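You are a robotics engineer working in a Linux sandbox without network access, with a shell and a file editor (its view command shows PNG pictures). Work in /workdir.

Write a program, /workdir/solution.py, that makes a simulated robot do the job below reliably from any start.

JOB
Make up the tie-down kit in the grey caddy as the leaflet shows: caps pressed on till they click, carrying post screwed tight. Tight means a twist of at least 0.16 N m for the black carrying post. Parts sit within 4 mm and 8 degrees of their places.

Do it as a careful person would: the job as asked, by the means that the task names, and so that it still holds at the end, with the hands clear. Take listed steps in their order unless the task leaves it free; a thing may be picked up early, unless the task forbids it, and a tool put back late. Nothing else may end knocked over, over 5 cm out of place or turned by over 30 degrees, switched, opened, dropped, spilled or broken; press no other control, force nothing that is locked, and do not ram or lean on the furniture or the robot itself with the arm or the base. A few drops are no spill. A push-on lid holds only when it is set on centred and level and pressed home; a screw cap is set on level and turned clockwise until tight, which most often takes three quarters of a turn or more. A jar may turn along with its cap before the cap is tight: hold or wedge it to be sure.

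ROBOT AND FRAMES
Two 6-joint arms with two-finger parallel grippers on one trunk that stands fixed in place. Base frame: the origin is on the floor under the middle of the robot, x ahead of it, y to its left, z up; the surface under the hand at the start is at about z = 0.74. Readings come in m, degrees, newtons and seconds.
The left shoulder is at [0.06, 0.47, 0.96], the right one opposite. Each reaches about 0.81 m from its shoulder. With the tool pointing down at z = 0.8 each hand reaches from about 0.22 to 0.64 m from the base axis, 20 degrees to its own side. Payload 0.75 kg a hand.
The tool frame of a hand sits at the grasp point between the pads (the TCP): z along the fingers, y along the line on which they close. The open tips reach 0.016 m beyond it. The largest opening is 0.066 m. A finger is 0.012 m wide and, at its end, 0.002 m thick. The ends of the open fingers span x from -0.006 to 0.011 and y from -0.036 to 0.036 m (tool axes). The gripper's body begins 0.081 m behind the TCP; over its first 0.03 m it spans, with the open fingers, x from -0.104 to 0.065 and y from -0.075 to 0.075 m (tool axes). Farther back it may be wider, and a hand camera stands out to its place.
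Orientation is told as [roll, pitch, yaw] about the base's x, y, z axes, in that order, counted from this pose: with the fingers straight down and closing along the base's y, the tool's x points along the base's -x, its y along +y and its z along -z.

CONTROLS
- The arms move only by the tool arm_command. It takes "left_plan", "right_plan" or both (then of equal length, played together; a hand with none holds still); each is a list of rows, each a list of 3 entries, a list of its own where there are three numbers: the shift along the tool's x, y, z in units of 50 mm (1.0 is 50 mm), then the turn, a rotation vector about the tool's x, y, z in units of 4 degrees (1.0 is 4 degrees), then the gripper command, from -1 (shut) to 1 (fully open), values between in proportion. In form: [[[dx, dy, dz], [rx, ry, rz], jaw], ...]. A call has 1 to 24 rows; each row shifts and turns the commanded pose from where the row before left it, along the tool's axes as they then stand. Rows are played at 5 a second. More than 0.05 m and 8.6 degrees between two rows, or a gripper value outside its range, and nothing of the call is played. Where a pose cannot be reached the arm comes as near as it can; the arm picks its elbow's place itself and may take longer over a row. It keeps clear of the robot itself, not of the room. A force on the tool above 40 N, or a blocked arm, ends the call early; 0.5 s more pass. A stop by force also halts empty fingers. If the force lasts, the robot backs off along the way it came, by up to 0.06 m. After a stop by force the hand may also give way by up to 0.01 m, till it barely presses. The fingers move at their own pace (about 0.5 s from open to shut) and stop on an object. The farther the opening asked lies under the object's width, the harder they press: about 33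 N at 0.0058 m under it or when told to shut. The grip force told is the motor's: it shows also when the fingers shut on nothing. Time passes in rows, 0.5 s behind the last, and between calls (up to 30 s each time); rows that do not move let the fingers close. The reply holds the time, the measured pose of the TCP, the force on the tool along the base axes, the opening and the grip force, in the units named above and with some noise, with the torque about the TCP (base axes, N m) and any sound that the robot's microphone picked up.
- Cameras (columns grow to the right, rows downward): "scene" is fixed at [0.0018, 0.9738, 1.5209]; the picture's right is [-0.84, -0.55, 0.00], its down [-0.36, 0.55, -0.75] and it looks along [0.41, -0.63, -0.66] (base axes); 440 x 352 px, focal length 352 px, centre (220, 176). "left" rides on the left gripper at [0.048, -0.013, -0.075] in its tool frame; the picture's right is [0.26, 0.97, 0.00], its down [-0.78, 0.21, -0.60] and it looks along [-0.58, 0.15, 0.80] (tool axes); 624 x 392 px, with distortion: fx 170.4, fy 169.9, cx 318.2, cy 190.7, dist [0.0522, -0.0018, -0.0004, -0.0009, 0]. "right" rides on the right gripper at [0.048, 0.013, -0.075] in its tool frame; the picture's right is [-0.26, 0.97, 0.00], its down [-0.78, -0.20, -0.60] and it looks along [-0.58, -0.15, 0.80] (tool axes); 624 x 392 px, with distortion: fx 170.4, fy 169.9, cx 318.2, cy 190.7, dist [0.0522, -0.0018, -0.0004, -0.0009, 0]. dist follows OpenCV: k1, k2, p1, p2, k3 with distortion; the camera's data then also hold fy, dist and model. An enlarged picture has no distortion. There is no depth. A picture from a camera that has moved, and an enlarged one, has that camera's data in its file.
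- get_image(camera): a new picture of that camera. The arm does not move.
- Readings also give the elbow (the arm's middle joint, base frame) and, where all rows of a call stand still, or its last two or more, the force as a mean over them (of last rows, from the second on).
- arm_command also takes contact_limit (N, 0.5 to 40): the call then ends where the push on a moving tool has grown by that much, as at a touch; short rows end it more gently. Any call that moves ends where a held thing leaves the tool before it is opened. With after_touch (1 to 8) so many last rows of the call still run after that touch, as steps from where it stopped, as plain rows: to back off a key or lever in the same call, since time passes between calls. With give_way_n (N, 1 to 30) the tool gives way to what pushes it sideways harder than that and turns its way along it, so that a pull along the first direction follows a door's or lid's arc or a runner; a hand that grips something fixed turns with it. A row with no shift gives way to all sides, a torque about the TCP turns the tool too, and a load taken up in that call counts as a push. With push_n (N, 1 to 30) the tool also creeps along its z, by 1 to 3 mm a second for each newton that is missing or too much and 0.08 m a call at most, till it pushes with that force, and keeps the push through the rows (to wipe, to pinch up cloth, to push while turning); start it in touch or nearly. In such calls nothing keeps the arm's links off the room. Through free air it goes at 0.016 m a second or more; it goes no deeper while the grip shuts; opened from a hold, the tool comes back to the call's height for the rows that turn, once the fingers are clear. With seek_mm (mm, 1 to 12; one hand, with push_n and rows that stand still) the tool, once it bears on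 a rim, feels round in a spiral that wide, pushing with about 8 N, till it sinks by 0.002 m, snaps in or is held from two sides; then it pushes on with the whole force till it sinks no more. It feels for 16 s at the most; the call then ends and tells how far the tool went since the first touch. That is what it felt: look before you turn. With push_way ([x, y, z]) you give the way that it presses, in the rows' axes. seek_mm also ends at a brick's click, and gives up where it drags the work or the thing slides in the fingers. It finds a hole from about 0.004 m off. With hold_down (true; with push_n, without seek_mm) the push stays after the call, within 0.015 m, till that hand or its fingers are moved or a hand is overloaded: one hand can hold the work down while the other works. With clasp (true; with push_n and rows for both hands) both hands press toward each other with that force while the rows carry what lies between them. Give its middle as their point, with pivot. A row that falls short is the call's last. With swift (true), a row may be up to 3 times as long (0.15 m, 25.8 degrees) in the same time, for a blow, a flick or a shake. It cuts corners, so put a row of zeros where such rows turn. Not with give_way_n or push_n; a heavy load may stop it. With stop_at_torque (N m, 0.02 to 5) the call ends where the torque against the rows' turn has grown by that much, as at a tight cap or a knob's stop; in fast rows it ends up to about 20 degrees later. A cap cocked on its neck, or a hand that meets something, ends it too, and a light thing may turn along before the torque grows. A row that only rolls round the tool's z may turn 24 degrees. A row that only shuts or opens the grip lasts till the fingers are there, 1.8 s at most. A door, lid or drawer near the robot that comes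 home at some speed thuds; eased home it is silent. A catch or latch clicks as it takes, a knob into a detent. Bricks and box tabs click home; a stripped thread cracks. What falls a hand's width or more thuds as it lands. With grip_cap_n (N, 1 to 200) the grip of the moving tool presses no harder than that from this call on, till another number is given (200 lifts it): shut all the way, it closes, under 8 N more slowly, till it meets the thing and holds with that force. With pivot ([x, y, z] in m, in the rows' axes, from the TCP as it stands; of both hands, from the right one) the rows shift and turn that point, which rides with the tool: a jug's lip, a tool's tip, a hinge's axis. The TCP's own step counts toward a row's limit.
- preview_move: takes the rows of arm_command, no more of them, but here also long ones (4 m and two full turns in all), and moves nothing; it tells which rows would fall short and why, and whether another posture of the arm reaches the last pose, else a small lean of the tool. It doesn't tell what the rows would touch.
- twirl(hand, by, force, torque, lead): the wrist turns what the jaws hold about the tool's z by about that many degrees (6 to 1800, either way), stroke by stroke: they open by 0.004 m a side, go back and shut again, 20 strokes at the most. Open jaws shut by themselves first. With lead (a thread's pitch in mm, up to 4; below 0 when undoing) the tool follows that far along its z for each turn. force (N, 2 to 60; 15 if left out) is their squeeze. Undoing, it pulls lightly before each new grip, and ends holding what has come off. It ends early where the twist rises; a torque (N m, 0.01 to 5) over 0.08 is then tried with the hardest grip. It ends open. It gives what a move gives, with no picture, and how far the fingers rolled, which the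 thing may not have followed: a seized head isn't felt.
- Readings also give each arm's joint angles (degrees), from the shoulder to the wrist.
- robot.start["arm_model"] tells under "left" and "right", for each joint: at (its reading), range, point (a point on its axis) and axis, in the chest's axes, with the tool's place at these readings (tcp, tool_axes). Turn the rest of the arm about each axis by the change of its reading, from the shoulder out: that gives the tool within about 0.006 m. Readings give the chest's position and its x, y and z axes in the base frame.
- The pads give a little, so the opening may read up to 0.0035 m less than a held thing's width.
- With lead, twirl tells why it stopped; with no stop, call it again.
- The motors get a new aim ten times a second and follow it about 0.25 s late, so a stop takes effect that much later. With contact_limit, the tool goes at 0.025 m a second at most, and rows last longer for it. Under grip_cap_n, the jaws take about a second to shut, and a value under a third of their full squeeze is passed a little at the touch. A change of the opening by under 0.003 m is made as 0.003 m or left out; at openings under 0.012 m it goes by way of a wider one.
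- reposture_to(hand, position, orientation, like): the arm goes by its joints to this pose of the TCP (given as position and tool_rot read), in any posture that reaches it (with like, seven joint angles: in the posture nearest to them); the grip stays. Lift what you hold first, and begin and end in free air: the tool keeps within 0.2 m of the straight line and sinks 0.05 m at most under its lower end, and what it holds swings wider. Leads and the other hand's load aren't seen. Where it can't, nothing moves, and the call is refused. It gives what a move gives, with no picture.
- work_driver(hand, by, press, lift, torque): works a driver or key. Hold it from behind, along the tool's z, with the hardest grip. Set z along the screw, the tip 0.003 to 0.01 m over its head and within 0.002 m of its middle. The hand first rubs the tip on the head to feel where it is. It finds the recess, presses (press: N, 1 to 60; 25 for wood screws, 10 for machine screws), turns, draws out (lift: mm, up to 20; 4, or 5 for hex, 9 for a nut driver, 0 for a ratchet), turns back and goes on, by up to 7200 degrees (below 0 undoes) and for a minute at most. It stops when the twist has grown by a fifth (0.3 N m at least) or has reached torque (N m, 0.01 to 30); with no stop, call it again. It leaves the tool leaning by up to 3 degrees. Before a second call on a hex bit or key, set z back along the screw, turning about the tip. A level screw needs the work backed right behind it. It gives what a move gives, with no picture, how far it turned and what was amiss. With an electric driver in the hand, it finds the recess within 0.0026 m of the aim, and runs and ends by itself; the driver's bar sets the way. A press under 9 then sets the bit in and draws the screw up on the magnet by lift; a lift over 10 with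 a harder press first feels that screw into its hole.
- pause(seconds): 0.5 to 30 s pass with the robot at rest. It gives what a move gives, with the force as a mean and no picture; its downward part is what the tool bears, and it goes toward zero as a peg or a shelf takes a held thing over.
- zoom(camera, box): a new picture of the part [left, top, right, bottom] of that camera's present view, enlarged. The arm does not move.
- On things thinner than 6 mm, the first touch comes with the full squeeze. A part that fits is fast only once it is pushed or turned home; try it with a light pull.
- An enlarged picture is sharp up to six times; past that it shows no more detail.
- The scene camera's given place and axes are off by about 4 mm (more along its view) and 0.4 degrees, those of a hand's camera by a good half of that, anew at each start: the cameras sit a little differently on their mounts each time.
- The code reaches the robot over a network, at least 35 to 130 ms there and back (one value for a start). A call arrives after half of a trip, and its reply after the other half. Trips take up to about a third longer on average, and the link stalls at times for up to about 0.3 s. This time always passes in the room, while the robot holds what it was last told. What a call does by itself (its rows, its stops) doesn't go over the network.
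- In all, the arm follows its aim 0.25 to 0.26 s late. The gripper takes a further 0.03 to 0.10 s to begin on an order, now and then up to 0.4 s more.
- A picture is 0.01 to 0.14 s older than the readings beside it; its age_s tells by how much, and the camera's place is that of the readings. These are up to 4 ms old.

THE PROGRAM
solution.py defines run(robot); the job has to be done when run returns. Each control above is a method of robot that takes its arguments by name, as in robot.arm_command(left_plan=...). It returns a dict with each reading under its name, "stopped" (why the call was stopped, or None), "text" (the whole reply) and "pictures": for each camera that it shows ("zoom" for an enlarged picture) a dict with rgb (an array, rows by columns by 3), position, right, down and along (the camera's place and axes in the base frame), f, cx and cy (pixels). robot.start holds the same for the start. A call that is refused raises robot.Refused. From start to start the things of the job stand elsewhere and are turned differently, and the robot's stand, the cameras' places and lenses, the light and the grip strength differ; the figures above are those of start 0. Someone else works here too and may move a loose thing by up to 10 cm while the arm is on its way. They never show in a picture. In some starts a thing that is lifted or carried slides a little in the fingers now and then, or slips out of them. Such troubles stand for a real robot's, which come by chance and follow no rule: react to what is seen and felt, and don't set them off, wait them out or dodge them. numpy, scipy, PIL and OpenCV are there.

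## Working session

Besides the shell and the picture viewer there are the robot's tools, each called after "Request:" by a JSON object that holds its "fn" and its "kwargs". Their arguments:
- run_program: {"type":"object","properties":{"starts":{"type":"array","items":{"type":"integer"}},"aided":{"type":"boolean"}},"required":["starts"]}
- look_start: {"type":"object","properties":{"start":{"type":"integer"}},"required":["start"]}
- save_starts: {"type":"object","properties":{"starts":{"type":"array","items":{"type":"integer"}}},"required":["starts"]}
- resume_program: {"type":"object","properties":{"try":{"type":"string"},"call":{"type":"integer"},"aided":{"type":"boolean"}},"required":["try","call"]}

Start 0 reads:
t: 0.0
left_position: [0.2612, 0.1276, 1.0876]
left_tool_rot: [0.5, 0.3, -0.1]
left_force: [-0.3, 0.6, 1.0]
left_ft_torque: [-0.01, -0.01, 0.04]
left_finger_gap: 0.066
left_gripper_force: 0.0
left_joint angles: [59.6, 8.2, 0.0, 74.4, 0.0, 98.0, 59.5]
left_elbow: [0.1119, 0.3819, 1.2481]
right_position: [0.263, -0.1226, 1.0719]
right_tool_rot: [-0.5, 0.3, 0.0]
right_force: [1.0, 0.1, -0.2]
right_ft_torque: [-0.02, 0.04, -0.01]
right_finger_gap: 0.066
right_gripper_force: 0.0
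right_joint angles: [59.7, 9.0, 0.0, 76.3, 0.0, 95.4, 59.6]
right_elbow: [0.1127, -0.3788, 1.247]
chest position: [0.0001, -0.0001, 0.9599]
chest axes: [[1.0, -0.0002, 0.0], [0.0002, 1.0, 0.0], [0.0, 0.0, 1.0]]
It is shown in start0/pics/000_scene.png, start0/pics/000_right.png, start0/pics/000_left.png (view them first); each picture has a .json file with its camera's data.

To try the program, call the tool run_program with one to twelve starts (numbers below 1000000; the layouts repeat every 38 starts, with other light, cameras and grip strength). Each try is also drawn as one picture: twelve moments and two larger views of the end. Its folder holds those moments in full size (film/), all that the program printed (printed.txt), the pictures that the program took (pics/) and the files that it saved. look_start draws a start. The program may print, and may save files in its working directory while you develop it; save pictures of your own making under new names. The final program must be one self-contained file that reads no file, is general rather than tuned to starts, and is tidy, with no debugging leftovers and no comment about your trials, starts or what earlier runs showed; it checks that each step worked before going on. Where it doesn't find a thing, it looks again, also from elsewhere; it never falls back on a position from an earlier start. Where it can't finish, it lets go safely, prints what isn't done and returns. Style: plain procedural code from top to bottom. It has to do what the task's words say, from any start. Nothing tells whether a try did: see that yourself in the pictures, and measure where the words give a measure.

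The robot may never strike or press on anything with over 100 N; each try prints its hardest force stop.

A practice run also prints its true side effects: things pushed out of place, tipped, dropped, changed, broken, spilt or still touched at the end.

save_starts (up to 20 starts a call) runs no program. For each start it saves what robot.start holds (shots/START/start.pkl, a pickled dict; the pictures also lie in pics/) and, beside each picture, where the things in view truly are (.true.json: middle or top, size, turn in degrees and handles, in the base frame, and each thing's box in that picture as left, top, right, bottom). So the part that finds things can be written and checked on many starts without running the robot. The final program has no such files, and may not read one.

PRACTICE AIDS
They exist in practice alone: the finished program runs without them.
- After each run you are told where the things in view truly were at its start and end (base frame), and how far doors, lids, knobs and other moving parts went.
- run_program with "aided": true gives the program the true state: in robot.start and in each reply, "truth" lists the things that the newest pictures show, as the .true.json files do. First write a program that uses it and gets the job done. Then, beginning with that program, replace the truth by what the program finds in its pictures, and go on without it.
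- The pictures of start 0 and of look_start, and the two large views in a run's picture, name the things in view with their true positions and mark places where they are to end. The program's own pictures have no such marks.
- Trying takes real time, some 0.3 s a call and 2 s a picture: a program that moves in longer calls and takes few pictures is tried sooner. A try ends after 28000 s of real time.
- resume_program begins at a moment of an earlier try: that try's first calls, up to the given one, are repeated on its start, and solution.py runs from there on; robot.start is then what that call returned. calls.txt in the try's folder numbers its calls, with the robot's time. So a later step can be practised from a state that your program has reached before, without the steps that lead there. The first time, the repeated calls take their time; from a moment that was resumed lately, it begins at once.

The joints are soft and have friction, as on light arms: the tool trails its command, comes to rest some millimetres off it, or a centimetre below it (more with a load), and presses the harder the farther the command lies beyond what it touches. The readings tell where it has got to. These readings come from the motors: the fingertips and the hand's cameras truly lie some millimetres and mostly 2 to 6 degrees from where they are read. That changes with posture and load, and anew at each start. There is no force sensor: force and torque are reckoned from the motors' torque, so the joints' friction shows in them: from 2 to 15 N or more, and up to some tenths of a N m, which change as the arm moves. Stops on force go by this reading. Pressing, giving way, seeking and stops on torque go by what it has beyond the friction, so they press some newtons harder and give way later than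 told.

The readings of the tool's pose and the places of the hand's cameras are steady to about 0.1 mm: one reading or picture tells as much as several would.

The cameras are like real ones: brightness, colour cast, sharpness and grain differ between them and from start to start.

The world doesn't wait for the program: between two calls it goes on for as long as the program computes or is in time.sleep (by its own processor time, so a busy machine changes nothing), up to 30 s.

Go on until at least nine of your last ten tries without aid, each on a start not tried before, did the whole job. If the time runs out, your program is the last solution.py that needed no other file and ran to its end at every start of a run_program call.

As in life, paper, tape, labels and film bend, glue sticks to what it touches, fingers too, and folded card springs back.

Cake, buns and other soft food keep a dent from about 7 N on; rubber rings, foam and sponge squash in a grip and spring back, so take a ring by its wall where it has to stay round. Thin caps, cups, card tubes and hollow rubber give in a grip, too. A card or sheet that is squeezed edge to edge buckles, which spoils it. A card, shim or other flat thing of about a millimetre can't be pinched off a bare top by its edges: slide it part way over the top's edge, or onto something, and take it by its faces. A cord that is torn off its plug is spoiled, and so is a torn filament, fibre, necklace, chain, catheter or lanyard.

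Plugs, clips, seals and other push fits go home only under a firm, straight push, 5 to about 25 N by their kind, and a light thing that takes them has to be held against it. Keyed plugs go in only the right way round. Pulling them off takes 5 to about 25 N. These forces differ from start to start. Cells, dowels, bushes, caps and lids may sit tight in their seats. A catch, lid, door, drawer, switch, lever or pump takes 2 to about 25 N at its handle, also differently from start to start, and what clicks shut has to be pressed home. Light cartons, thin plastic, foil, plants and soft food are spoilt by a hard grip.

```bash
cd /workdir; ls -laR . | head -50; cat start0/pics/*.json; nproc; free -g; python3 -c "import cv2, scipy, numpy; print(cv2.__version__, scipy.__version__, numpy.__version__)"
```

```text
.:
total 16
drwxr-xr-x  4 agent agent 4096 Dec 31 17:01 .
drwxr-xr-x 22 root  root  4096 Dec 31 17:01 ..
drwxr-xr-x  2 agent agent 4096 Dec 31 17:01 pics
drwxr-xr-x  3 agent agent 4096 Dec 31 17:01 start0

./pics:
total 8
drwxr-xr-x 2 agent agent 4096 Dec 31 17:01 .
drwxr-xr-x 4 agent agent 4096 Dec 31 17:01 ..

./start0:
total 12
drwxr-xr-x 3 agent agent 4096 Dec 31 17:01 .
drwxr-xr-x 4 agent agent 4096 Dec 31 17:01 ..
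drwxr-xr-x 2 agent agent 4096 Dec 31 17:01 pics

./start0/pics:
total 972
drwxr-xr-x 2 agent agent   4096 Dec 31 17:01 .
drwxr-xr-x 3 agent agent   4096 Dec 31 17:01 ..
-rw-r--r-- 1 agent agent    276 Jan  1  1970 000_left.json
-rw-r--r-- 1 agent agent 359341 Jan  1  1970 000_left.png
-rw-r--r-- 1 agent agent    281 Jan  1  1970 000_right.json
-rw-r--r-- 1 agent agent 367087 Jan  1  1970 000_right.png
-rw-r--r-- 1 agent agent    198 Jan  1  1970 000_scene.json
-rw-r--r-- 1 agent agent 243911 Jan  1  1970 000_scene.png
{"position": [0.2137, 0.1138, 1.1628], "right": [-0.2543, 0.9671, 0.009], "down": [0.7789, 0.1993, 0.5946], "along": [0.5732, 0.1582, -0.804], "f": 170.4, "cx": 318.2, "cy": 190.7, "fy": 169.9, "dist": [0.0522, -0.0018, -0.0004, -0.0009, 0], "model": "radial", "age_s": 0.047}{"position": [0.2159, -0.1092, 1.1468], "right": [0.2558, 0.9667, -0.0109], "down": [0.7783, -0.1992, 0.5954], "along": [0.5735, -0.1607, -0.8034], "f": 170.4, "cx": 318.2, "cy": 190.7, "fy": 169.9, "dist": [0.0522, -0.0018, -0.0004, -0.0009, 0], "model": "radial", "age_s": 0.041}{"position": [0.0018, 0.9738, 1.5209], "right": [-0.8365, -0.548, 0.0], "down": [-0.3622, 0.5528, -0.7505], "along": [0.4113, -0.6278, -0.6609], "f": 352.3, "cx": 220.0, "cy": 176.0, "age_s": 0.069}2
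               total        used        free      shared  buff/cache   available
Mem:               3           0           3           0           0           3
Swap:              0           0           0
4.12.0 1.16.1 2.3.5
```

View /workdir/start0/pics/000_scene.png

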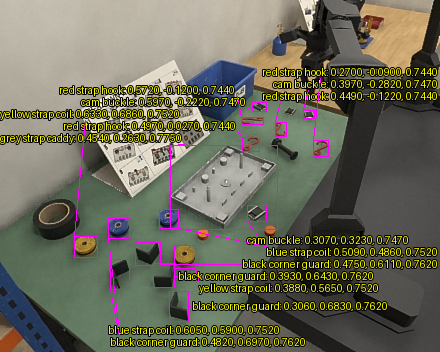

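View /workdir/start0/pics/000_right.png

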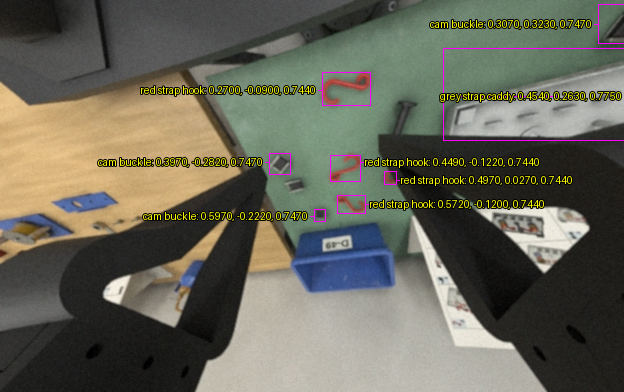

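View /workdir/start0/pics/000_left.png

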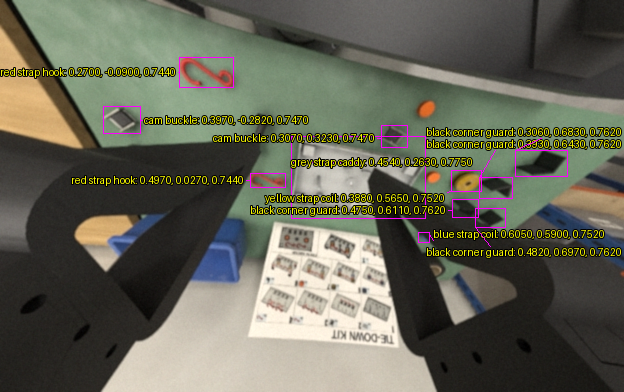

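Request:
{"fn": "save_starts", "kwargs": {"starts": [0,1,2,3,4,5,6,7,8,9,10,11,12,13,14,15,16,17,18,19]}}

```text
shots/0: start.pkl, pics/000_scene.true.json, pics/000_right.true.json, pics/000_left.true.json
shots/1: start.pkl, pics/000_scene.true.json, pics/000_right.true.json, pics/000_left.true.json
shots/2: start.pkl, pics/000_scene.true.json, pics/000_right.true.json, pics/000_left.true.json
shots/3: start.pkl, pics/000_scene.true.json, pics/000_right.true.json, pics/000_left.true.json
shots/4: start.pkl, pics/000_scene.true.json, pics/000_right.true.json, pics/000_left.true.json
shots/5: start.pkl, pics/000_scene.true.json, pics/000_right.true.json, pics/000_left.true.json
shots/6: start.pkl, pics/000_scene.true.json, pics/000_right.true.json, pics/000_left.true.json
shots/7: start.pkl, pics/000_scene.true.json, pics/000_right.true.json, pics/000_left.true.json
shots/8: start.pkl, pics/000_scene.true.json, pics/000_right.true.json, pics/000_left.true.json
shots/9: start.pkl, pics/000_scene.true.json, pics/000_right.true.json, pics/000_left.true.json
shots/10: start.pkl, pics/000_scene.true.json, pics/000_right.true.json, pics/000_left.true.json
shots/11: start.pkl, pics/000_scene.true.json, pics/000_right.true.json, pics/000_left.true.json
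shots/12: start.pkl, pics/000_scene.true.json, pics/000_right.true.json, pics/000_left.true.json
shots/13: start.pkl, pics/000_scene.true.json, pics/000_right.true.json, pics/000_left.true.json
shots/14: start.pkl, pics/000_scene.true.json, pics/000_right.true.json, pics/000_left.true.json
shots/15: start.pkl, pics/000_scene.true.json, pics/000_right.true.json, pics/000_left.true.json
shots/16: start.pkl, pics/000_scene.true.json, pics/000_right.true.json, pics/000_left.true.json
shots/17: start.pkl, pics/000_scene.true.json, pics/000_right.true.json, pics/000_left.true.json
shots/18: start.pkl, pics/000_scene.true.json, pics/000_right.true.json, pics/000_left.true.json
shots/19: start.pkl, pics/000_scene.true.json, pics/000_right.true.json, pics/000_left.true.json
```

Request:
{"fn": "look_start", "kwargs": {"start": 1}}

```text
t: 0.0
left_position: [0.353, 0.2245, 1.0212]
left_tool_rot: [0.5, 0.5, -0.1]
left_force: [-1.3, 1.0, 0.0]
left_ft_torque: [0.01, -0.02, 0.01]
left_finger_gap: 0.066
left_gripper_force: 0.0
left_joint angles: [40.0, 5.2, 0.0, 91.0, 0.0, 84.6, 39.8]
left_elbow: [0.126, 0.4141, 1.253]
right_position: [0.3385, -0.1034, 1.0042]
right_tool_rot: [-0.6, 0.5, 0.0]
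right_force: [-0.7, -0.3, 1.6]
right_ft_torque: [-0.02, 0.0, -0.01]
right_finger_gap: 0.066
right_gripper_force: 0.1
right_joint angles: [52.8, 21.1, 0.0, 71.7, 0.0, 88.0, 52.7]
right_elbow: [0.159, -0.34, 1.218]
chest position: [-0.0, -0.0002, 0.96]
chest axes: [[1.0, -0.0002, 0.0], [0.0002, 1.0, 0.0], [0.0, 0.0, 1.0]]
pictures: runs/002_start1/pics/000_scene.png, runs/002_start1/pics/000_right.png, runs/002_start1/pics/000_left.png
```

```bash
cd /workdir; ls shots/0 shots/0/pics; cat shots/0/pics/000_scene.true.json; echo; python3 -c "
import pickle
d=pickle.load(open('shots/0/start.pkl','rb'))
for k,v in d.items():
    if k=='pictures':
        for c,p in v.items(): print(c,{a:(b if a!='rgb' else b.shape) for a,b in p.items()})
    else: print(k,repr(v))
"
```

```text
shots/0:
pics
start.pkl

shots/0/pics:
000_left.json
000_left.png
000_left.true.json
000_right.json
000_right.png
000_right.true.json
000_scene.json
000_scene.png
000_scene.true.json
{"time_s": 0.0, "things": [{"name": "grey strap caddy", "centre": [0.454, 0.263, 0.775], "size": [0.32, 0.2, 0.07], "yaw": -91.0, "tilt": 0, "foot_top_z": [0.74, 0.809], "box": [170, 145, 277, 229]}, {"name": "black corner guard", "centre": [0.393, 0.643, 0.762], "size": [0.042, 0.042, 0.045], "yaw": -57.0, "tilt": 0, "foot_top_z": [0.74, 0.785], "box": [153, 263, 174, 287]}, {"name": "blue strap coil", "centre": [0.605, 0.59, 0.752], "size": [0.054, 0.054, 0.025], "yaw": 178.0, "tilt": 0, "foot_top_z": [0.74, 0.765], "box": [108, 218, 129, 238]}, {"name": "red strap hook", "centre": [0.497, 0.027, 0.744], "size": [0.094, 0.044, 0.008], "yaw": -86.0, "tilt": 0, "foot_top_z": [0.74, 0.748], "box": [242, 137, 259, 151]}, {"name": "cam buckle", "centre": [0.307, 0.323, 0.747], "size": [0.034, 0.046, 0.014], "yaw": -15.0, "tilt":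 0, "foot_top_z": [0.74, 0.754], "box": [247, 205, 266, 221]}, {"name": "black corner guard", "centre": [0.482, 0.697, 0.762], "size": [0.042, 0.042, 0.045], "yaw": 155.0, "tilt": 0, "foot_top_z": [0.74, 0.785], "box": [110, 259, 129, 289]}, {"name": "blue strap coil", "centre": [0.509, 0.486, 0.752], "size": [0.054, 0.054, 0.025], "yaw": -109.0, "tilt": 0, "foot_top_z": [0.74, 0.765], "box": [159, 209, 178, 228]}, {"name": "red strap hook", "centre": [0.449, -0.122, 0.744], "size": [0.094, 0.044, 0.008], "yaw": 124.0, "tilt": 0, "foot_top_z": [0.74, 0.748], "box": [275, 122, 286, 136]}, {"name": "cam buckle", "centre": [0.397, -0.282, 0.747], "size": [0.034, 0.046, 0.014], "yaw": -144.0, "tilt": 0, "foot_top_z": [0.74, 0.754], "box": [303, 110, 314, 118]}, {"name": "black corner guard", "centre": [0.306, 0.683, 0.762], "size": [0.042, 0.042, 0.045], "yaw": -162.0, "tilt": 0, "foot_top_z": [0.74, 0.785], "box": [169, 291, 188, 321]}, {"name": "yellow strap coil", "centre": [0.633, 0.686, 0.752], "size": [0.054, 0.054, 0.025], "yaw": -20.0, "tilt": 0, "foot_top_z": [0.74, 0.765], "box": [74, 236, 97, 257]}, {"name": "red strap hook", "centre": [0.27, -0.09, 0.744], "size": [0.094, 0.044, 0.008], "yaw": -87.0, "tilt": 0, "foot_top_z": [0.74, 0.748], "box": [313, 140, 328, 156]}, {"name": "cam buckle", "centre": [0.597, -0.222, 0.747], "size": [0.034, 0.046, 0.014], "yaw": -102.0, "tilt": 0, "foot_top_z": [0.74, 0.754], "box": [252, 102, 266, 111]}, {"name": "black corner guard", "centre": [0.475, 0.611, 0.762], "size": [0.042, 0.042, 0.045], "yaw": -82.0, "tilt": 0, "foot_top_z": [0.74, 0.785], "box": [135, 242, 160, 265]}, {"name": "yellow strap coil", "centre": [0.388, 0.565, 0.752], "size": [0.054, 0.054, 0.025], "yaw": 2.0, "tilt": 0, "foot_top_z": [0.74, 0.765], "box":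 [174, 245, 195, 268]}, {"name": "red strap hook", "centre": [0.572, -0.12, 0.744], "size": [0.094, 0.044, 0.008], "yaw": 48.0, "tilt": 0, "foot_top_z": [0.74, 0.748], "box": [241, 117, 263, 124]}]}
stopped None
text 't: 0.0\nleft_position: [0.2612, 0.1276, 1.0876]\nleft_tool_rot: [0.5, 0.3, -0.1]\nleft_force: [-0.3, 0.6, 1.0]\nleft_ft_torque: [-0.01, -0.01, 0.04]\nleft_finger_gap: 0.066\nleft_gripper_force: 0.0\nleft_joint angles: [59.6, 8.2, 0.0, 74.4, 0.0, 98.0, 59.5]\nleft_elbow: [0.1119, 0.3819, 1.2481]\nright_position: [0.263, -0.1226, 1.0719]\nright_tool_rot: [-0.5, 0.3, 0.0]\nright_force: [1.0, 0.1, -0.2]\nright_ft_torque: [-0.02, 0.04, -0.01]\nright_finger_gap: 0.066\nright_gripper_force: 0.0\nright_joint angles: [59.7, 9.0, 0.0, 76.3, 0.0, 95.4, 59.6]\nright_elbow: [0.1127, -0.3788, 1.247]\nchest position: [0.0001, -0.0001, 0.9599]\nchest axes: [[1.0, -0.0002, 0.0], [0.0002, 1.0, 0.0], [0.0, 0.0, 1.0]]'
t 0.0
left_position [0.2612, 0.1276, 1.0876]
left_tool_rot [0.5, 0.3, -0.1]
left_force [-0.3, 0.6, 1.0]
left_ft_torque [-0.01, -0.01, 0.04]
left_finger_gap 0.066
left_gripper_force 0.0
left_joint angles [59.6, 8.2, 0.0, 74.4, 0.0, 98.0, 59.5]
left_elbow [0.1119, 0.3819, 1.2481]
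right_position [0.263, -0.1226, 1.0719]
right_tool_rot [-0.5, 0.3, 0.0]
right_force [1.0, 0.1, -0.2]
right_ft_torque [-0.02, 0.04, -0.01]
right_finger_gap 0.066
right_gripper_force 0.0
right_joint angles [59.7, 9.0, 0.0, 76.3, 0.0, 95.4, 59.6]
right_elbow [0.1127, -0.3788, 1.247]
chest position [0.0001, -0.0001, 0.9599]
chest axes [[1.0, -0.0002, 0.0], [0.0002, 1.0, 0.0], [0.0, 0.0, 1.0]]
scene {'position': array([0.0018, 0.9738, 1.5209]), 'right': array([-0.8365, -0.548 ,  0.    ]), 'down': array([-0.3622,  0.5528, -0.7505]), 'along': array([ 0.4113, -0.6278, -0.6609]), 'f': 352.3, 'cx': 220.0, 'cy': 176.0, 'age_s': 0.069, 'rgb': (352, 440, 3)}
right {'position': array([ 0.2159, -0.1092,  1.1468]), 'right': array([ 0.2558,  0.9667, -0.0109]), 'down': array([ 0.7783, -0.1992,  0.5954]), 'along': array([ 0.5735, -0.1607, -0.8034]), 'f': 170.4, 'cx': 318.2, 'cy': 190.7, 'fy': 169.9, 'dist': array([ 0.0522, -0.0018, -0.0004, -0.0009,  0.    ]), 'model': 'radial', 'age_s': 0.041, 'rgb': (392, 624, 3)}
left {'position': array([0.2137, 0.1138, 1.1628]), 'right': array([-0.2543,  0.9671,  0.009 ]), 'down': array([0.7789, 0.1993, 0.5946]), 'along': array([ 0.5732,  0.1582, -0.804 ]), 'f': 170.4, 'cx': 318.2, 'cy': 190.7, 'fy': 169.9, 'dist': array([ 0.0522, -0.0018, -0.0004, -0.0009,  0.    ]), 'model': 'radial', 'age_s': 0.047, 'rgb': (392, 624, 3)}
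arm_model {'left': {'at': [59.59, 8.18, 0.01, 74.38, 0.05, 98.04, 59.47], 'range': [[-175.0, 175.0], [-104.0, 70.0], [0.0, 0.0], [2.0, 178.0], [-175.0, 175.0], [-105.0, 126.0], [-175.0, 175.0]], 'point': [[0.06, 0.47, -0.048], [0.06, 0.47, 0.0], [0.06, 0.47, 0.0], [0.1115, 0.3823, 0.2885], [0.2119, 0.2113, 0.3144], [0.2621, 0.1258, 0.3273], [0.2614, 0.1267, 0.2226]], 'axis': [[0.0, 0.0, -1.0], [0.8624, 0.5063, 0.0], [0.0, 0.0, 0.0], [0.8624, 0.5063, 0.0], [-0.502, 0.8551, -0.1295], [0.8624, 0.5062, -0.0008], [0.006, -0.0086, 0.9999]], 'slides': [False, False, False, False, False, False, False], 'tcp': [0.2609, 0.1275, 0.1276], 'tool_axes': [[-1.0, 0.0013, 0.0052], [0.0013, 1.0, 0.0086], [-0.0052, 0.0086, -0.9999]]}, 'right': {'at': [59.69, 8.97, 0.0, 76.3, 0.0, 95.36, 59.6], 'range': [[-175.0, 175.0], [-104.0, 70.0], [0.0, 0.0], [2.0, 178.0], [-175.0, 175.0], [-105.0, 126.0], [-175.0, 175.0]], 'point': [[0.06, -0.47, -0.0481], [0.06, -0.47, 0.0], [0.06, -0.47, 0.0], [0.1133, -0.3788, 0.287], [0.2139, -0.2068, 0.3036], [0.2642, -0.1207, 0.3118], [0.2636, -0.1217, 0.2071]], 'axis': [[0.0, 0.0, 1.0], [-0.8633, 0.5046, 0.0], [0.0, 0.0, 0.0], [-0.8633, 0.5046, 0.0], [0.5029, 0.8604, 0.0826], [-0.8633, 0.5046, -0.0001], [-0.0054, -0.0094, -0.9999]], 'slides': [False, False, False, False, False, False, False], 'tcp': [0.2631, -0.1226, 0.1121], 'tool_axes': [[-1.0, -0.0008, 0.0046], [-0.0009, 1.0, -0.0094], [-0.0046, -0.0094, -0.9999]]}}
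```

View /workdir/runs/002_start1/pics/000_scene.png

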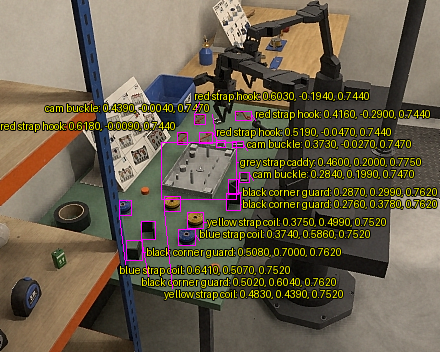

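Request:
{"fn": "save_starts", "kwargs": {"starts": [20,21,22,23,24,25,26,27,28,29,30,31,32,33,34,35,36,37,38,39]}}

```text
shots/20: start.pkl, pics/000_scene.true.json, pics/000_right.true.json, pics/000_left.true.json
shots/21: start.pkl, pics/000_scene.true.json, pics/000_right.true.json, pics/000_left.true.json
shots/22: start.pkl, pics/000_scene.true.json, pics/000_right.true.json, pics/000_left.true.json
shots/23: start.pkl, pics/000_scene.true.json, pics/000_right.true.json, pics/000_left.true.json
shots/24: start.pkl, pics/000_scene.true.json, pics/000_right.true.json, pics/000_left.true.json
shots/25: start.pkl, pics/000_scene.true.json, pics/000_right.true.json, pics/000_left.true.json
shots/26: start.pkl, pics/000_scene.true.json, pics/000_right.true.json, pics/000_left.true.json
shots/27: start.pkl, pics/000_scene.true.json, pics/000_right.true.json, pics/000_left.true.json
shots/28: start.pkl, pics/000_scene.true.json, pics/000_right.true.json, pics/000_left.true.json
shots/29: start.pkl, pics/000_scene.true.json, pics/000_right.true.json, pics/000_left.true.json
shots/30: start.pkl, pics/000_scene.true.json, pics/000_right.true.json, pics/000_left.true.json
shots/31: start.pkl, pics/000_scene.true.json, pics/000_right.true.json, pics/000_left.true.json
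shots/32: start.pkl, pics/000_scene.true.json, pics/000_right.true.json, pics/000_left.true.json
shots/33: start.pkl, pics/000_scene.true.json, pics/000_right.true.json, pics/000_left.true.json
shots/34: start.pkl, pics/000_scene.true.json, pics/000_right.true.json, pics/000_left.true.json
shots/35: start.pkl, pics/000_scene.true.json, pics/000_right.true.json, pics/000_left.true.json
shots/36: start.pkl, pics/000_scene.true.json, pics/000_right.true.json, pics/000_left.true.json
shots/37: start.pkl, pics/000_scene.true.json, pics/000_right.true.json, pics/000_left.true.json
shots/38: start.pkl, pics/000_scene.true.json, pics/000_right.true.json, pics/000_left.true.json
shots/39: start.pkl, pics/000_scene.true.json, pics/000_right.true.json, pics/000_left.true.json
```

```bash
cd /workdir; mkdir -p v; cat > mont.py <<'E'
import pickle,sys,numpy as np,cv2
def load(s): return pickle.load(open(f'shots/{s}/start.pkl','rb'))
for g in range(2):
    ims=[]
    for s in range(g*9,g*9+9):
        im=load(s)['pictures']['scene']['rgb'].copy()
        im=cv2.resize(im,None,fx=1.4,fy=1.4,interpolation=cv2.INTER_CUBIC)
        cv2.putText(im,str(s),(5,25),0,0.8,(255,255,0),2); ims.append(im)
    M=np.vstack([np.hstack(ims[i*3:i*3+3]) for i in range(3)])
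    cv2.imwrite(f'v/m{g}.png',M[...,::-1])
E
python3 mont.py
cat > solution.py <<'E'
import numpy as np
def run(robot):
    r=robot.zoom(camera='scene',box=[80,50,200,190])
    print(r['text']); print({k:(v if k!='rgb' else v.shape) for k,v in r['pictures']['zoom'].items()})
    r=robot.zoom(camera='scene',box=[160,130,290,240])
    r=robot.zoom(camera='left',box=[240,210,410,360])
    print(r['text']); print({k:(v if k!='rgb' else v.shape) for k,v in r['pictures']['zoom'].items()})
    r=robot.zoom(camera='left',box=[270,220,350,290])
    r=robot.zoom(camera='left',box=[280,120,440,230])
    print(r.get('truth'))
    print(dir(robot))
E
```

```text
(no output)
```

Request:
{"fn": "run_program", "kwargs": {"starts": [0], "aided": true}}

```text
start 0: the program ran to its end; ended at 0 s after 5 calls; force stops 0; side effects: none; picture: runs/004_start0/film.png
truly, at the start (base frame, m): grey strap caddy middle [0.454, 0.263, 0.775], turned -91.0 degrees; black corner guard middle [0.393, 0.643, 0.762], turned -57.0 degrees; blue strap coil middle [0.605, 0.59, 0.752], turned 178.0 degrees; red strap hook middle [0.497, 0.027, 0.744], turned -86.0 degrees; cam buckle middle [0.307, 0.323, 0.747], turned -15.0 degrees; black corner guard middle [0.482, 0.697, 0.762], turned 155.0 degrees; blue strap coil middle [0.509, 0.486, 0.752], turned -109.0 degrees; red strap hook middle [0.449, -0.122, 0.744], turned 124.0 degrees; cam buckle middle [0.397, -0.282, 0.747], turned -144.0 degrees; black corner guard middle [0.306, 0.683, 0.762], turned -162.0 degrees; yellow strap coil middle [0.633, 0.686, 0.752], turned -20.0 degrees; red strap hook middle [0.27, -0.09, 0.744], turned -87.0 degrees; cam buckle middle [0.597, -0.222, 0.747], turned -102.0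 degrees; black corner guard middle [0.475, 0.611, 0.762], turned -82.0 degrees; yellow strap coil middle [0.388, 0.565, 0.752], turned 2.0 degrees; red strap hook middle [0.572, -0.12, 0.744], turned 48.0 degrees
truly, at the end (base frame, m): grey strap caddy middle [0.454, 0.263, 0.775], turned -91.0 degrees; black corner guard middle [0.393, 0.643, 0.762], turned -57.0 degrees; blue strap coil middle [0.605, 0.59, 0.752], turned 178.0 degrees; red strap hook middle [0.497, 0.027, 0.744], turned -86.0 degrees; cam buckle middle [0.307, 0.323, 0.747], turned -15.0 degrees; black corner guard middle [0.482, 0.697, 0.762], turned 155.0 degrees; blue strap coil middle [0.509, 0.486, 0.752], turned -109.0 degrees; red strap hook middle [0.449, -0.122, 0.744], turned 124.0 degrees; cam buckle middle [0.397, -0.282, 0.747], turned -144.0 degrees; black corner guard middle [0.306, 0.683, 0.762], turned -162.0 degrees; yellow strap coil middle [0.633, 0.686, 0.752], turned -20.0 degrees; red strap hook middle [0.27, -0.09, 0.744], turned -87.0 degrees; cam buckle middle [0.597, -0.222, 0.747], turned -102.0 degrees; black corner guard middle [0.475, 0.611, 0.762], turned -82.0 degrees; yellow strap coil middle [0.388, 0.565, 0.752], turned 2.0 degrees; red strap hook middle [0.572, -0.12, 0.744], turned 48.0 degrees
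0.605, 0.59, 0.752], 'size': [0.054, 0.054, 0.025], 'yaw': 178.0, 'tilt': 0, 'foot_top_z': [0.74, 0.765]}, {'name': 'red strap hook', 'centre': [0.497, 0.027, 0.744], 'size': [0.094, 0.044, 0.008], 'yaw': -86.0, 'tilt': 0, 'foot_top_z': [0.74, 0.748]}, {'name': 'cam buckle', 'centre': [0.307, 0.323, 0.747], 'size': [0.034, 0.046, 0.014], 'yaw': -15.0, 'tilt': 0, 'foot_top_z': [0.74, 0.754]}, {'name': 'black corner guard', 'centre': [0.482, 0.697, 0.762], 'size': [0.042, 0.042, 0.045], 'yaw': 155.0, 'tilt': 0, 'foot_top_z': [0.74, 0.785]}, {'name': 'blue strap coil', 'centre': [0.509, 0.486, 0.752], 'size': [0.054, 0.054, 0.025], 'yaw': -109.0, 'tilt': 0, 'foot_top_z': [0.74, 0.765]}, {'name': 'red strap hook', 'centre': [0.449, -0.122, 0.744], 'size': [0.094, 0.044, 0.008], 'yaw': 124.0, 'tilt': 0, 'foot_top_z': [0.74, 0.748]}, {'name': 'cam buckle', 'centre': [0.397, -0.282, 0.747], 'size': [0.034, 0.046, 0.014], 'yaw': -144.0, 'tilt': 0, 'foot_top_z': [0.74, 0.754]}, {'name': 'black corner guard', 'centre': [0.306, 0.683, 0.762], 'size': [0.042, 0.042, 0.045], 'yaw': -162.0, 'tilt': 0, 'foot_top_z': [0.74, 0.785]}, {'name': 'yellow strap coil', 'centre': [0.633, 0.686, 0.752], 'size': [0.054, 0.054, 0.025], 'yaw': -20.0, 'tilt': 0, 'foot_top_z': [0.74, 0.765]}, {'name': 'red strap hook', 'centre': [0.27, -0.09, 0.744], 'size': [0.094, 0.044, 0.008], 'yaw': -87.0, 'tilt': 0, 'foot_top_z': [0.74, 0.748]}, {'name': 'cam buckle', 'centre': [0.597, -0.222, 0.747], 'size': [0.034, 0.046, 0.014], 'yaw': -102.0, 'tilt': 0, 'foot_top_z': [0.74, 0.754]}, {'name': 'black corner guard', 'centre': [0.475, 0.611, 0.762], 'size': [0.042, 0.042, 0.045], 'yaw': -82.0, 'tilt': 0, 'foot_top_z': [0.74, 0.785]}, {'name': 'yellow strap coil', 'centre': [0.388, 0.565, 0.752], 'size': [0.054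, 0.054, 0.025], 'yaw': 2.0, 'tilt': 0, 'foot_top_z': [0.74, 0.765]}, {'name': 'red strap hook', 'centre': [0.572, -0.12, 0.744], 'size': [0.094, 0.044, 0.008], 'yaw': 48.0, 'tilt': 0, 'foot_top_z': [0.74, 0.748]}]
['Refused', '__class__', '__copy__', '__deepcopy__', '__delattr__', '__dict__', '__dir__', '__doc__', '__eq__', '__firstlineno__', '__format__', '__ge__', '__getattr__', '__getattribute__', '__getstate__', '__gt__', '__hash__', '__init__', '__init_subclass__', '__le__', '__lt__', '__module__', '__ne__', '__new__', '__reduce__', '__reduce_ex__', '__repr__', '__setattr__', '__sizeof__', '__static_attributes__', '__str__', '__subclasshook__', '__weakref__', '_answer', '_n', 'start']
```

```bash
cd /workdir; ls runs/004_start0 runs/004_start0/pics; cut -c1-600 runs/004_start0/printed.txt | head -60
```

```text
runs/004_start0:
calls.txt
film
film.png
pics
printed.txt
solution.py

runs/004_start0/pics:
000_left.json
000_left.png
000_right.json
000_right.png
000_scene.json
000_scene.png
001_zoom.json
001_zoom.png
002_zoom.json
002_zoom.png
003_zoom.json
003_zoom.png
004_zoom.json
004_zoom.png
005_zoom.json
005_zoom.png
2.51 times; it has an f, cx and cy of its own
{'position': array([0.0018, 0.9738, 1.5209]), 'right': array([-0.8365, -0.548 ,  0.    ]), 'down': array([-0.3622,  0.5528, -0.7505]), 'along': array([ 0.4113, -0.6278, -0.6609]), 'f': 885.8, 'cx': 421.1, 'cy': 316.8, 'age_s': 0.062, 'rgb': (352, 440, 3)}
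2.71 times; it has an f, cx and cy of its own
{'position': array([0.2136, 0.1138, 1.1628]), 'right': array([-0.2545,  0.9671,  0.009 ]), 'down': array([0.7789, 0.1995, 0.5946]), 'along': array([ 0.5731,  0.1584, -0.804 ]), 'f': 461.5, 'cx': 293.8, 'cy': -51.8, 'age_s': 0.023, 'rgb': (388, 624, 3)}
[{'name': 'grey strap caddy', 'centre': [0.454, 0.263, 0.775], 'size': [0.32, 0.2, 0.07], 'yaw': -91.0, 'tilt': 0, 'foot_top_z': [0.74, 0.809]}, {'name': 'black corner guard', 'centre': [0.393, 0.643, 0.762], 'size': [0.042, 0.042, 0.045], 'yaw': -57.0, 'tilt': 0, 'foot_top_z': [0.74, 0.785]}, {'name': 'blue strap coil', 'centre': [0.605, 0.59, 0.752], 'size': [0.054, 0.054, 0.025], 'yaw': 178.0, 'tilt': 0, 'foot_top_z': [0.74, 0.765]}, {'name': 'red strap hook', 'centre': [0.497, 0.027, 0.744], 'size': [0.094, 0.044, 0.008], 'yaw': -86.0, 'tilt': 0, 'foot_top_z': [0.74, 0.748]}, {'name': 'cam
['Refused', '__class__', '__copy__', '__deepcopy__', '__delattr__', '__dict__', '__dir__', '__doc__', '__eq__', '__firstlineno__', '__format__', '__ge__', '__getattr__', '__getattribute__', '__getstate__', '__gt__', '__hash__', '__init__', '__init_subclass__', '__le__', '__lt__', '__module__', '__ne__', '__new__', '__reduce__', '__reduce_ex__', '__repr__', '__setattr__', '__sizeof__', '__static_attributes__', '__str__', '__subclasshook__', '__weakref__', '_answer', '_n', 'start']
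```

View /workdir/v/m0.png

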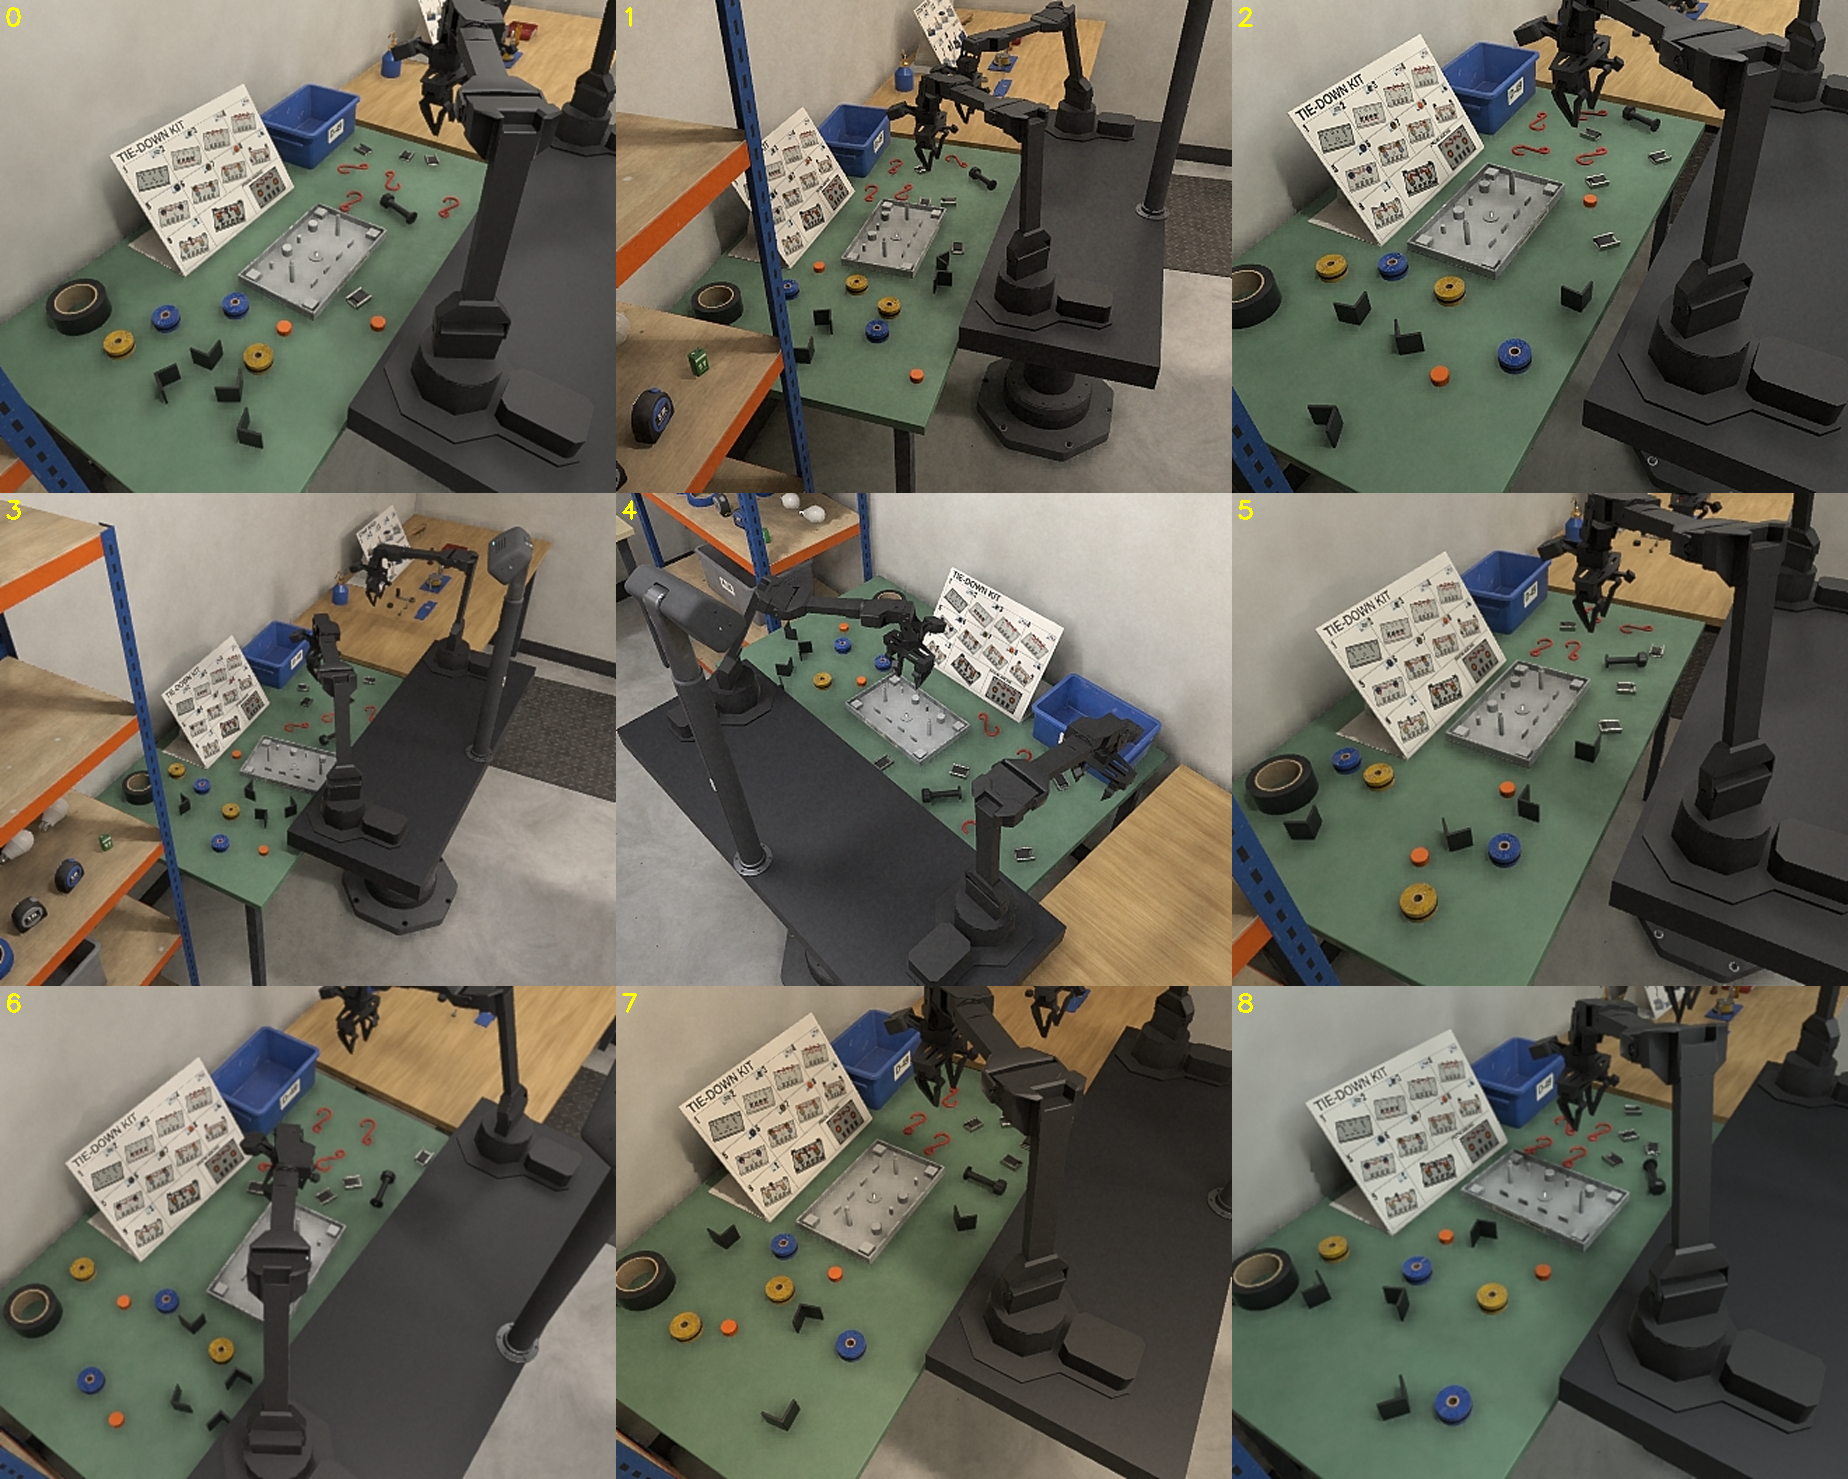

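View /workdir/runs/004_start0/pics/003_zoom.png

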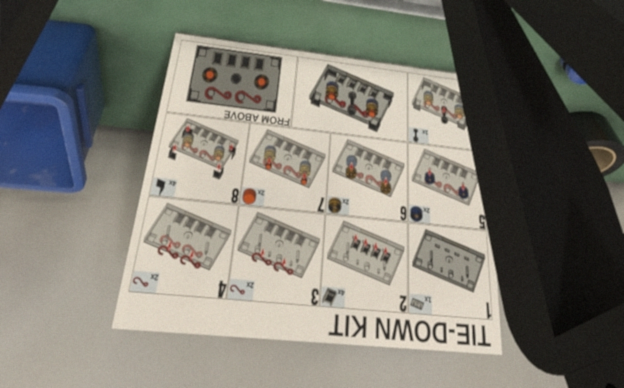

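View /workdir/runs/004_start0/pics/002_zoom.png

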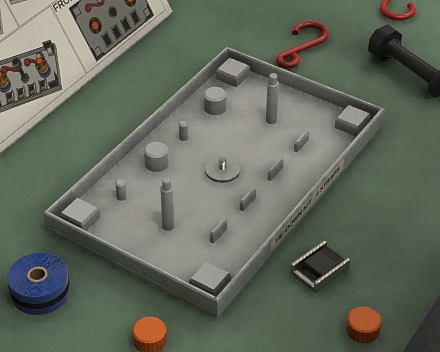

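View /workdir/runs/004_start0/film.png

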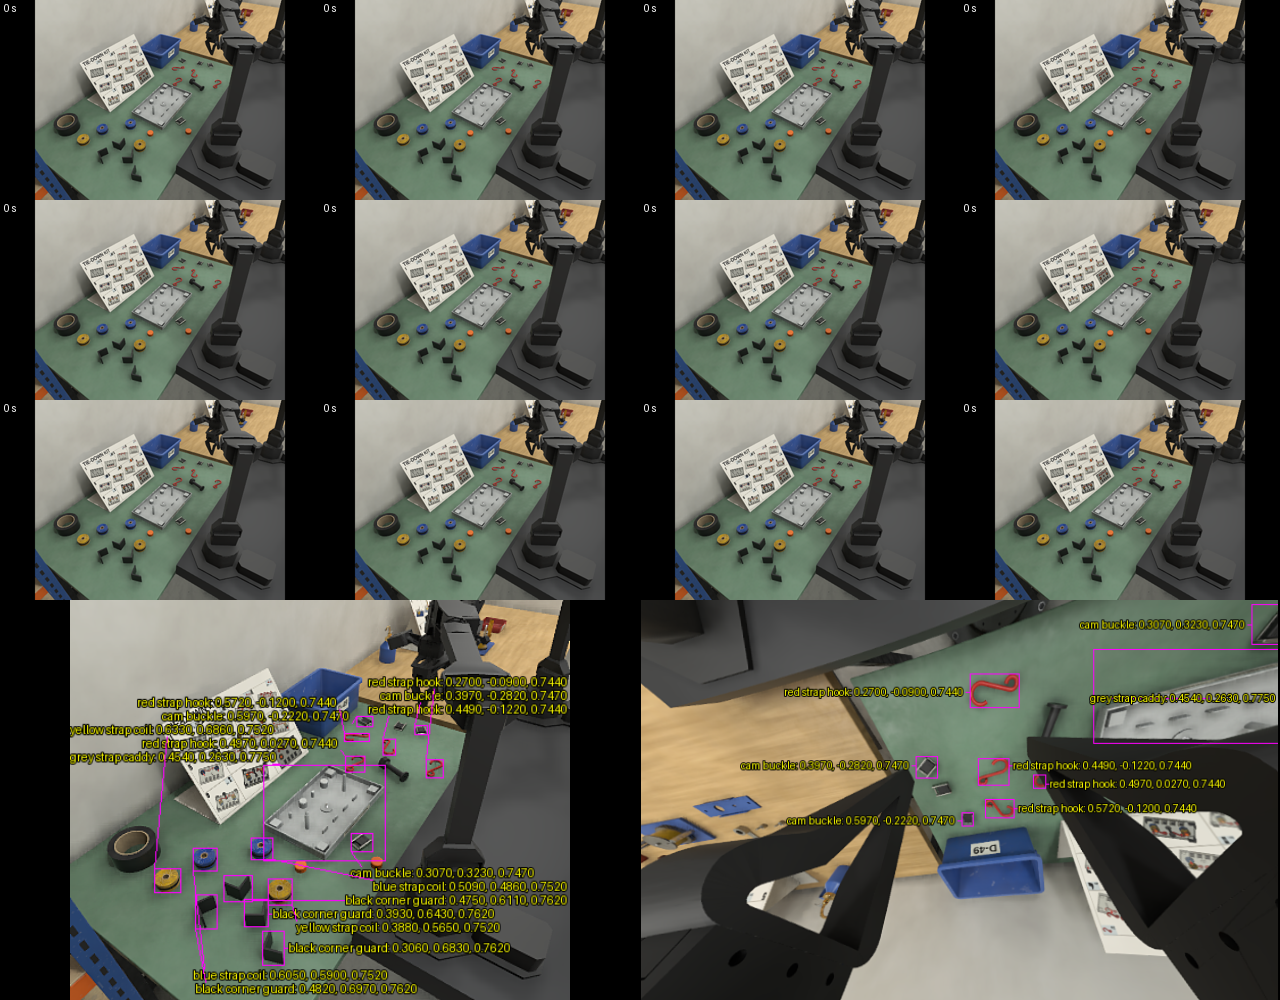

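```bash
cd /workdir; cat > solution.py <<'E'
import numpy as np, cv2
from scipy.spatial.transform import Rotation as Rot
R0=np.diag([-1.,1,-1])
def rpy(a): return Rot.from_euler('xyz',a,degrees=True).as_matrix()@R0
def proj(p,X):
    d=np.asarray(X)-p['position']; z=d@p['along']; x=d@p['right']/z; y=d@p['down']/z
    if 'dist' in p:
        r2=x*x+y*y; k=1+p['dist'][0]*r2+p['dist'][1]*r2*r2; x*=k;y*=k
    return np.array([p['cx']+p['f']*x,p['cy']+p['f']*y])
def run(robot):
    st={'r':robot.start}
    def go(h,pos,rot,jaw=1):
        r=st['r']; p=np.array(r[h+'_position']); R=rpy(r[h+'_tool_rot']); R1=rpy(rot)
        rv=Rot.from_matrix(R.T@R1).as_rotvec(degrees=True); d=np.array(pos)-p
        n=int(max(np.linalg.norm(d)/0.03,np.linalg.norm(rv)/7,1))+1
        rows=[]
        for i in range(n):
            rows.append([list(R.T@d/n/0.05),list(rv/n/4),jaw]); R=R@Rot.from_rotvec(rv/n,degrees=True).as_matrix()
        for i in range(0,n,24):
            r=robot.arm_command(**{h+'_plan':rows[i:i+24]})
        st['r']=r
        print('goal',pos,rot); print(r['text'], list(r['pictures']))
        return r
    go('right',[0.3,-0.3,1.07],[0,0,0])
    go('left',[0.46,0.26,0.98],[0,-30,0])
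    r=robot.get_image(camera='left')
    robot.zoom(camera='left',box=[180,20,460,260])
    for y in (40,100,160,220):
        for x in (200,280,360):
            robot.zoom(camera='left',box=[x,y,x+104,y+66])
E
```

```text
(no output)
```

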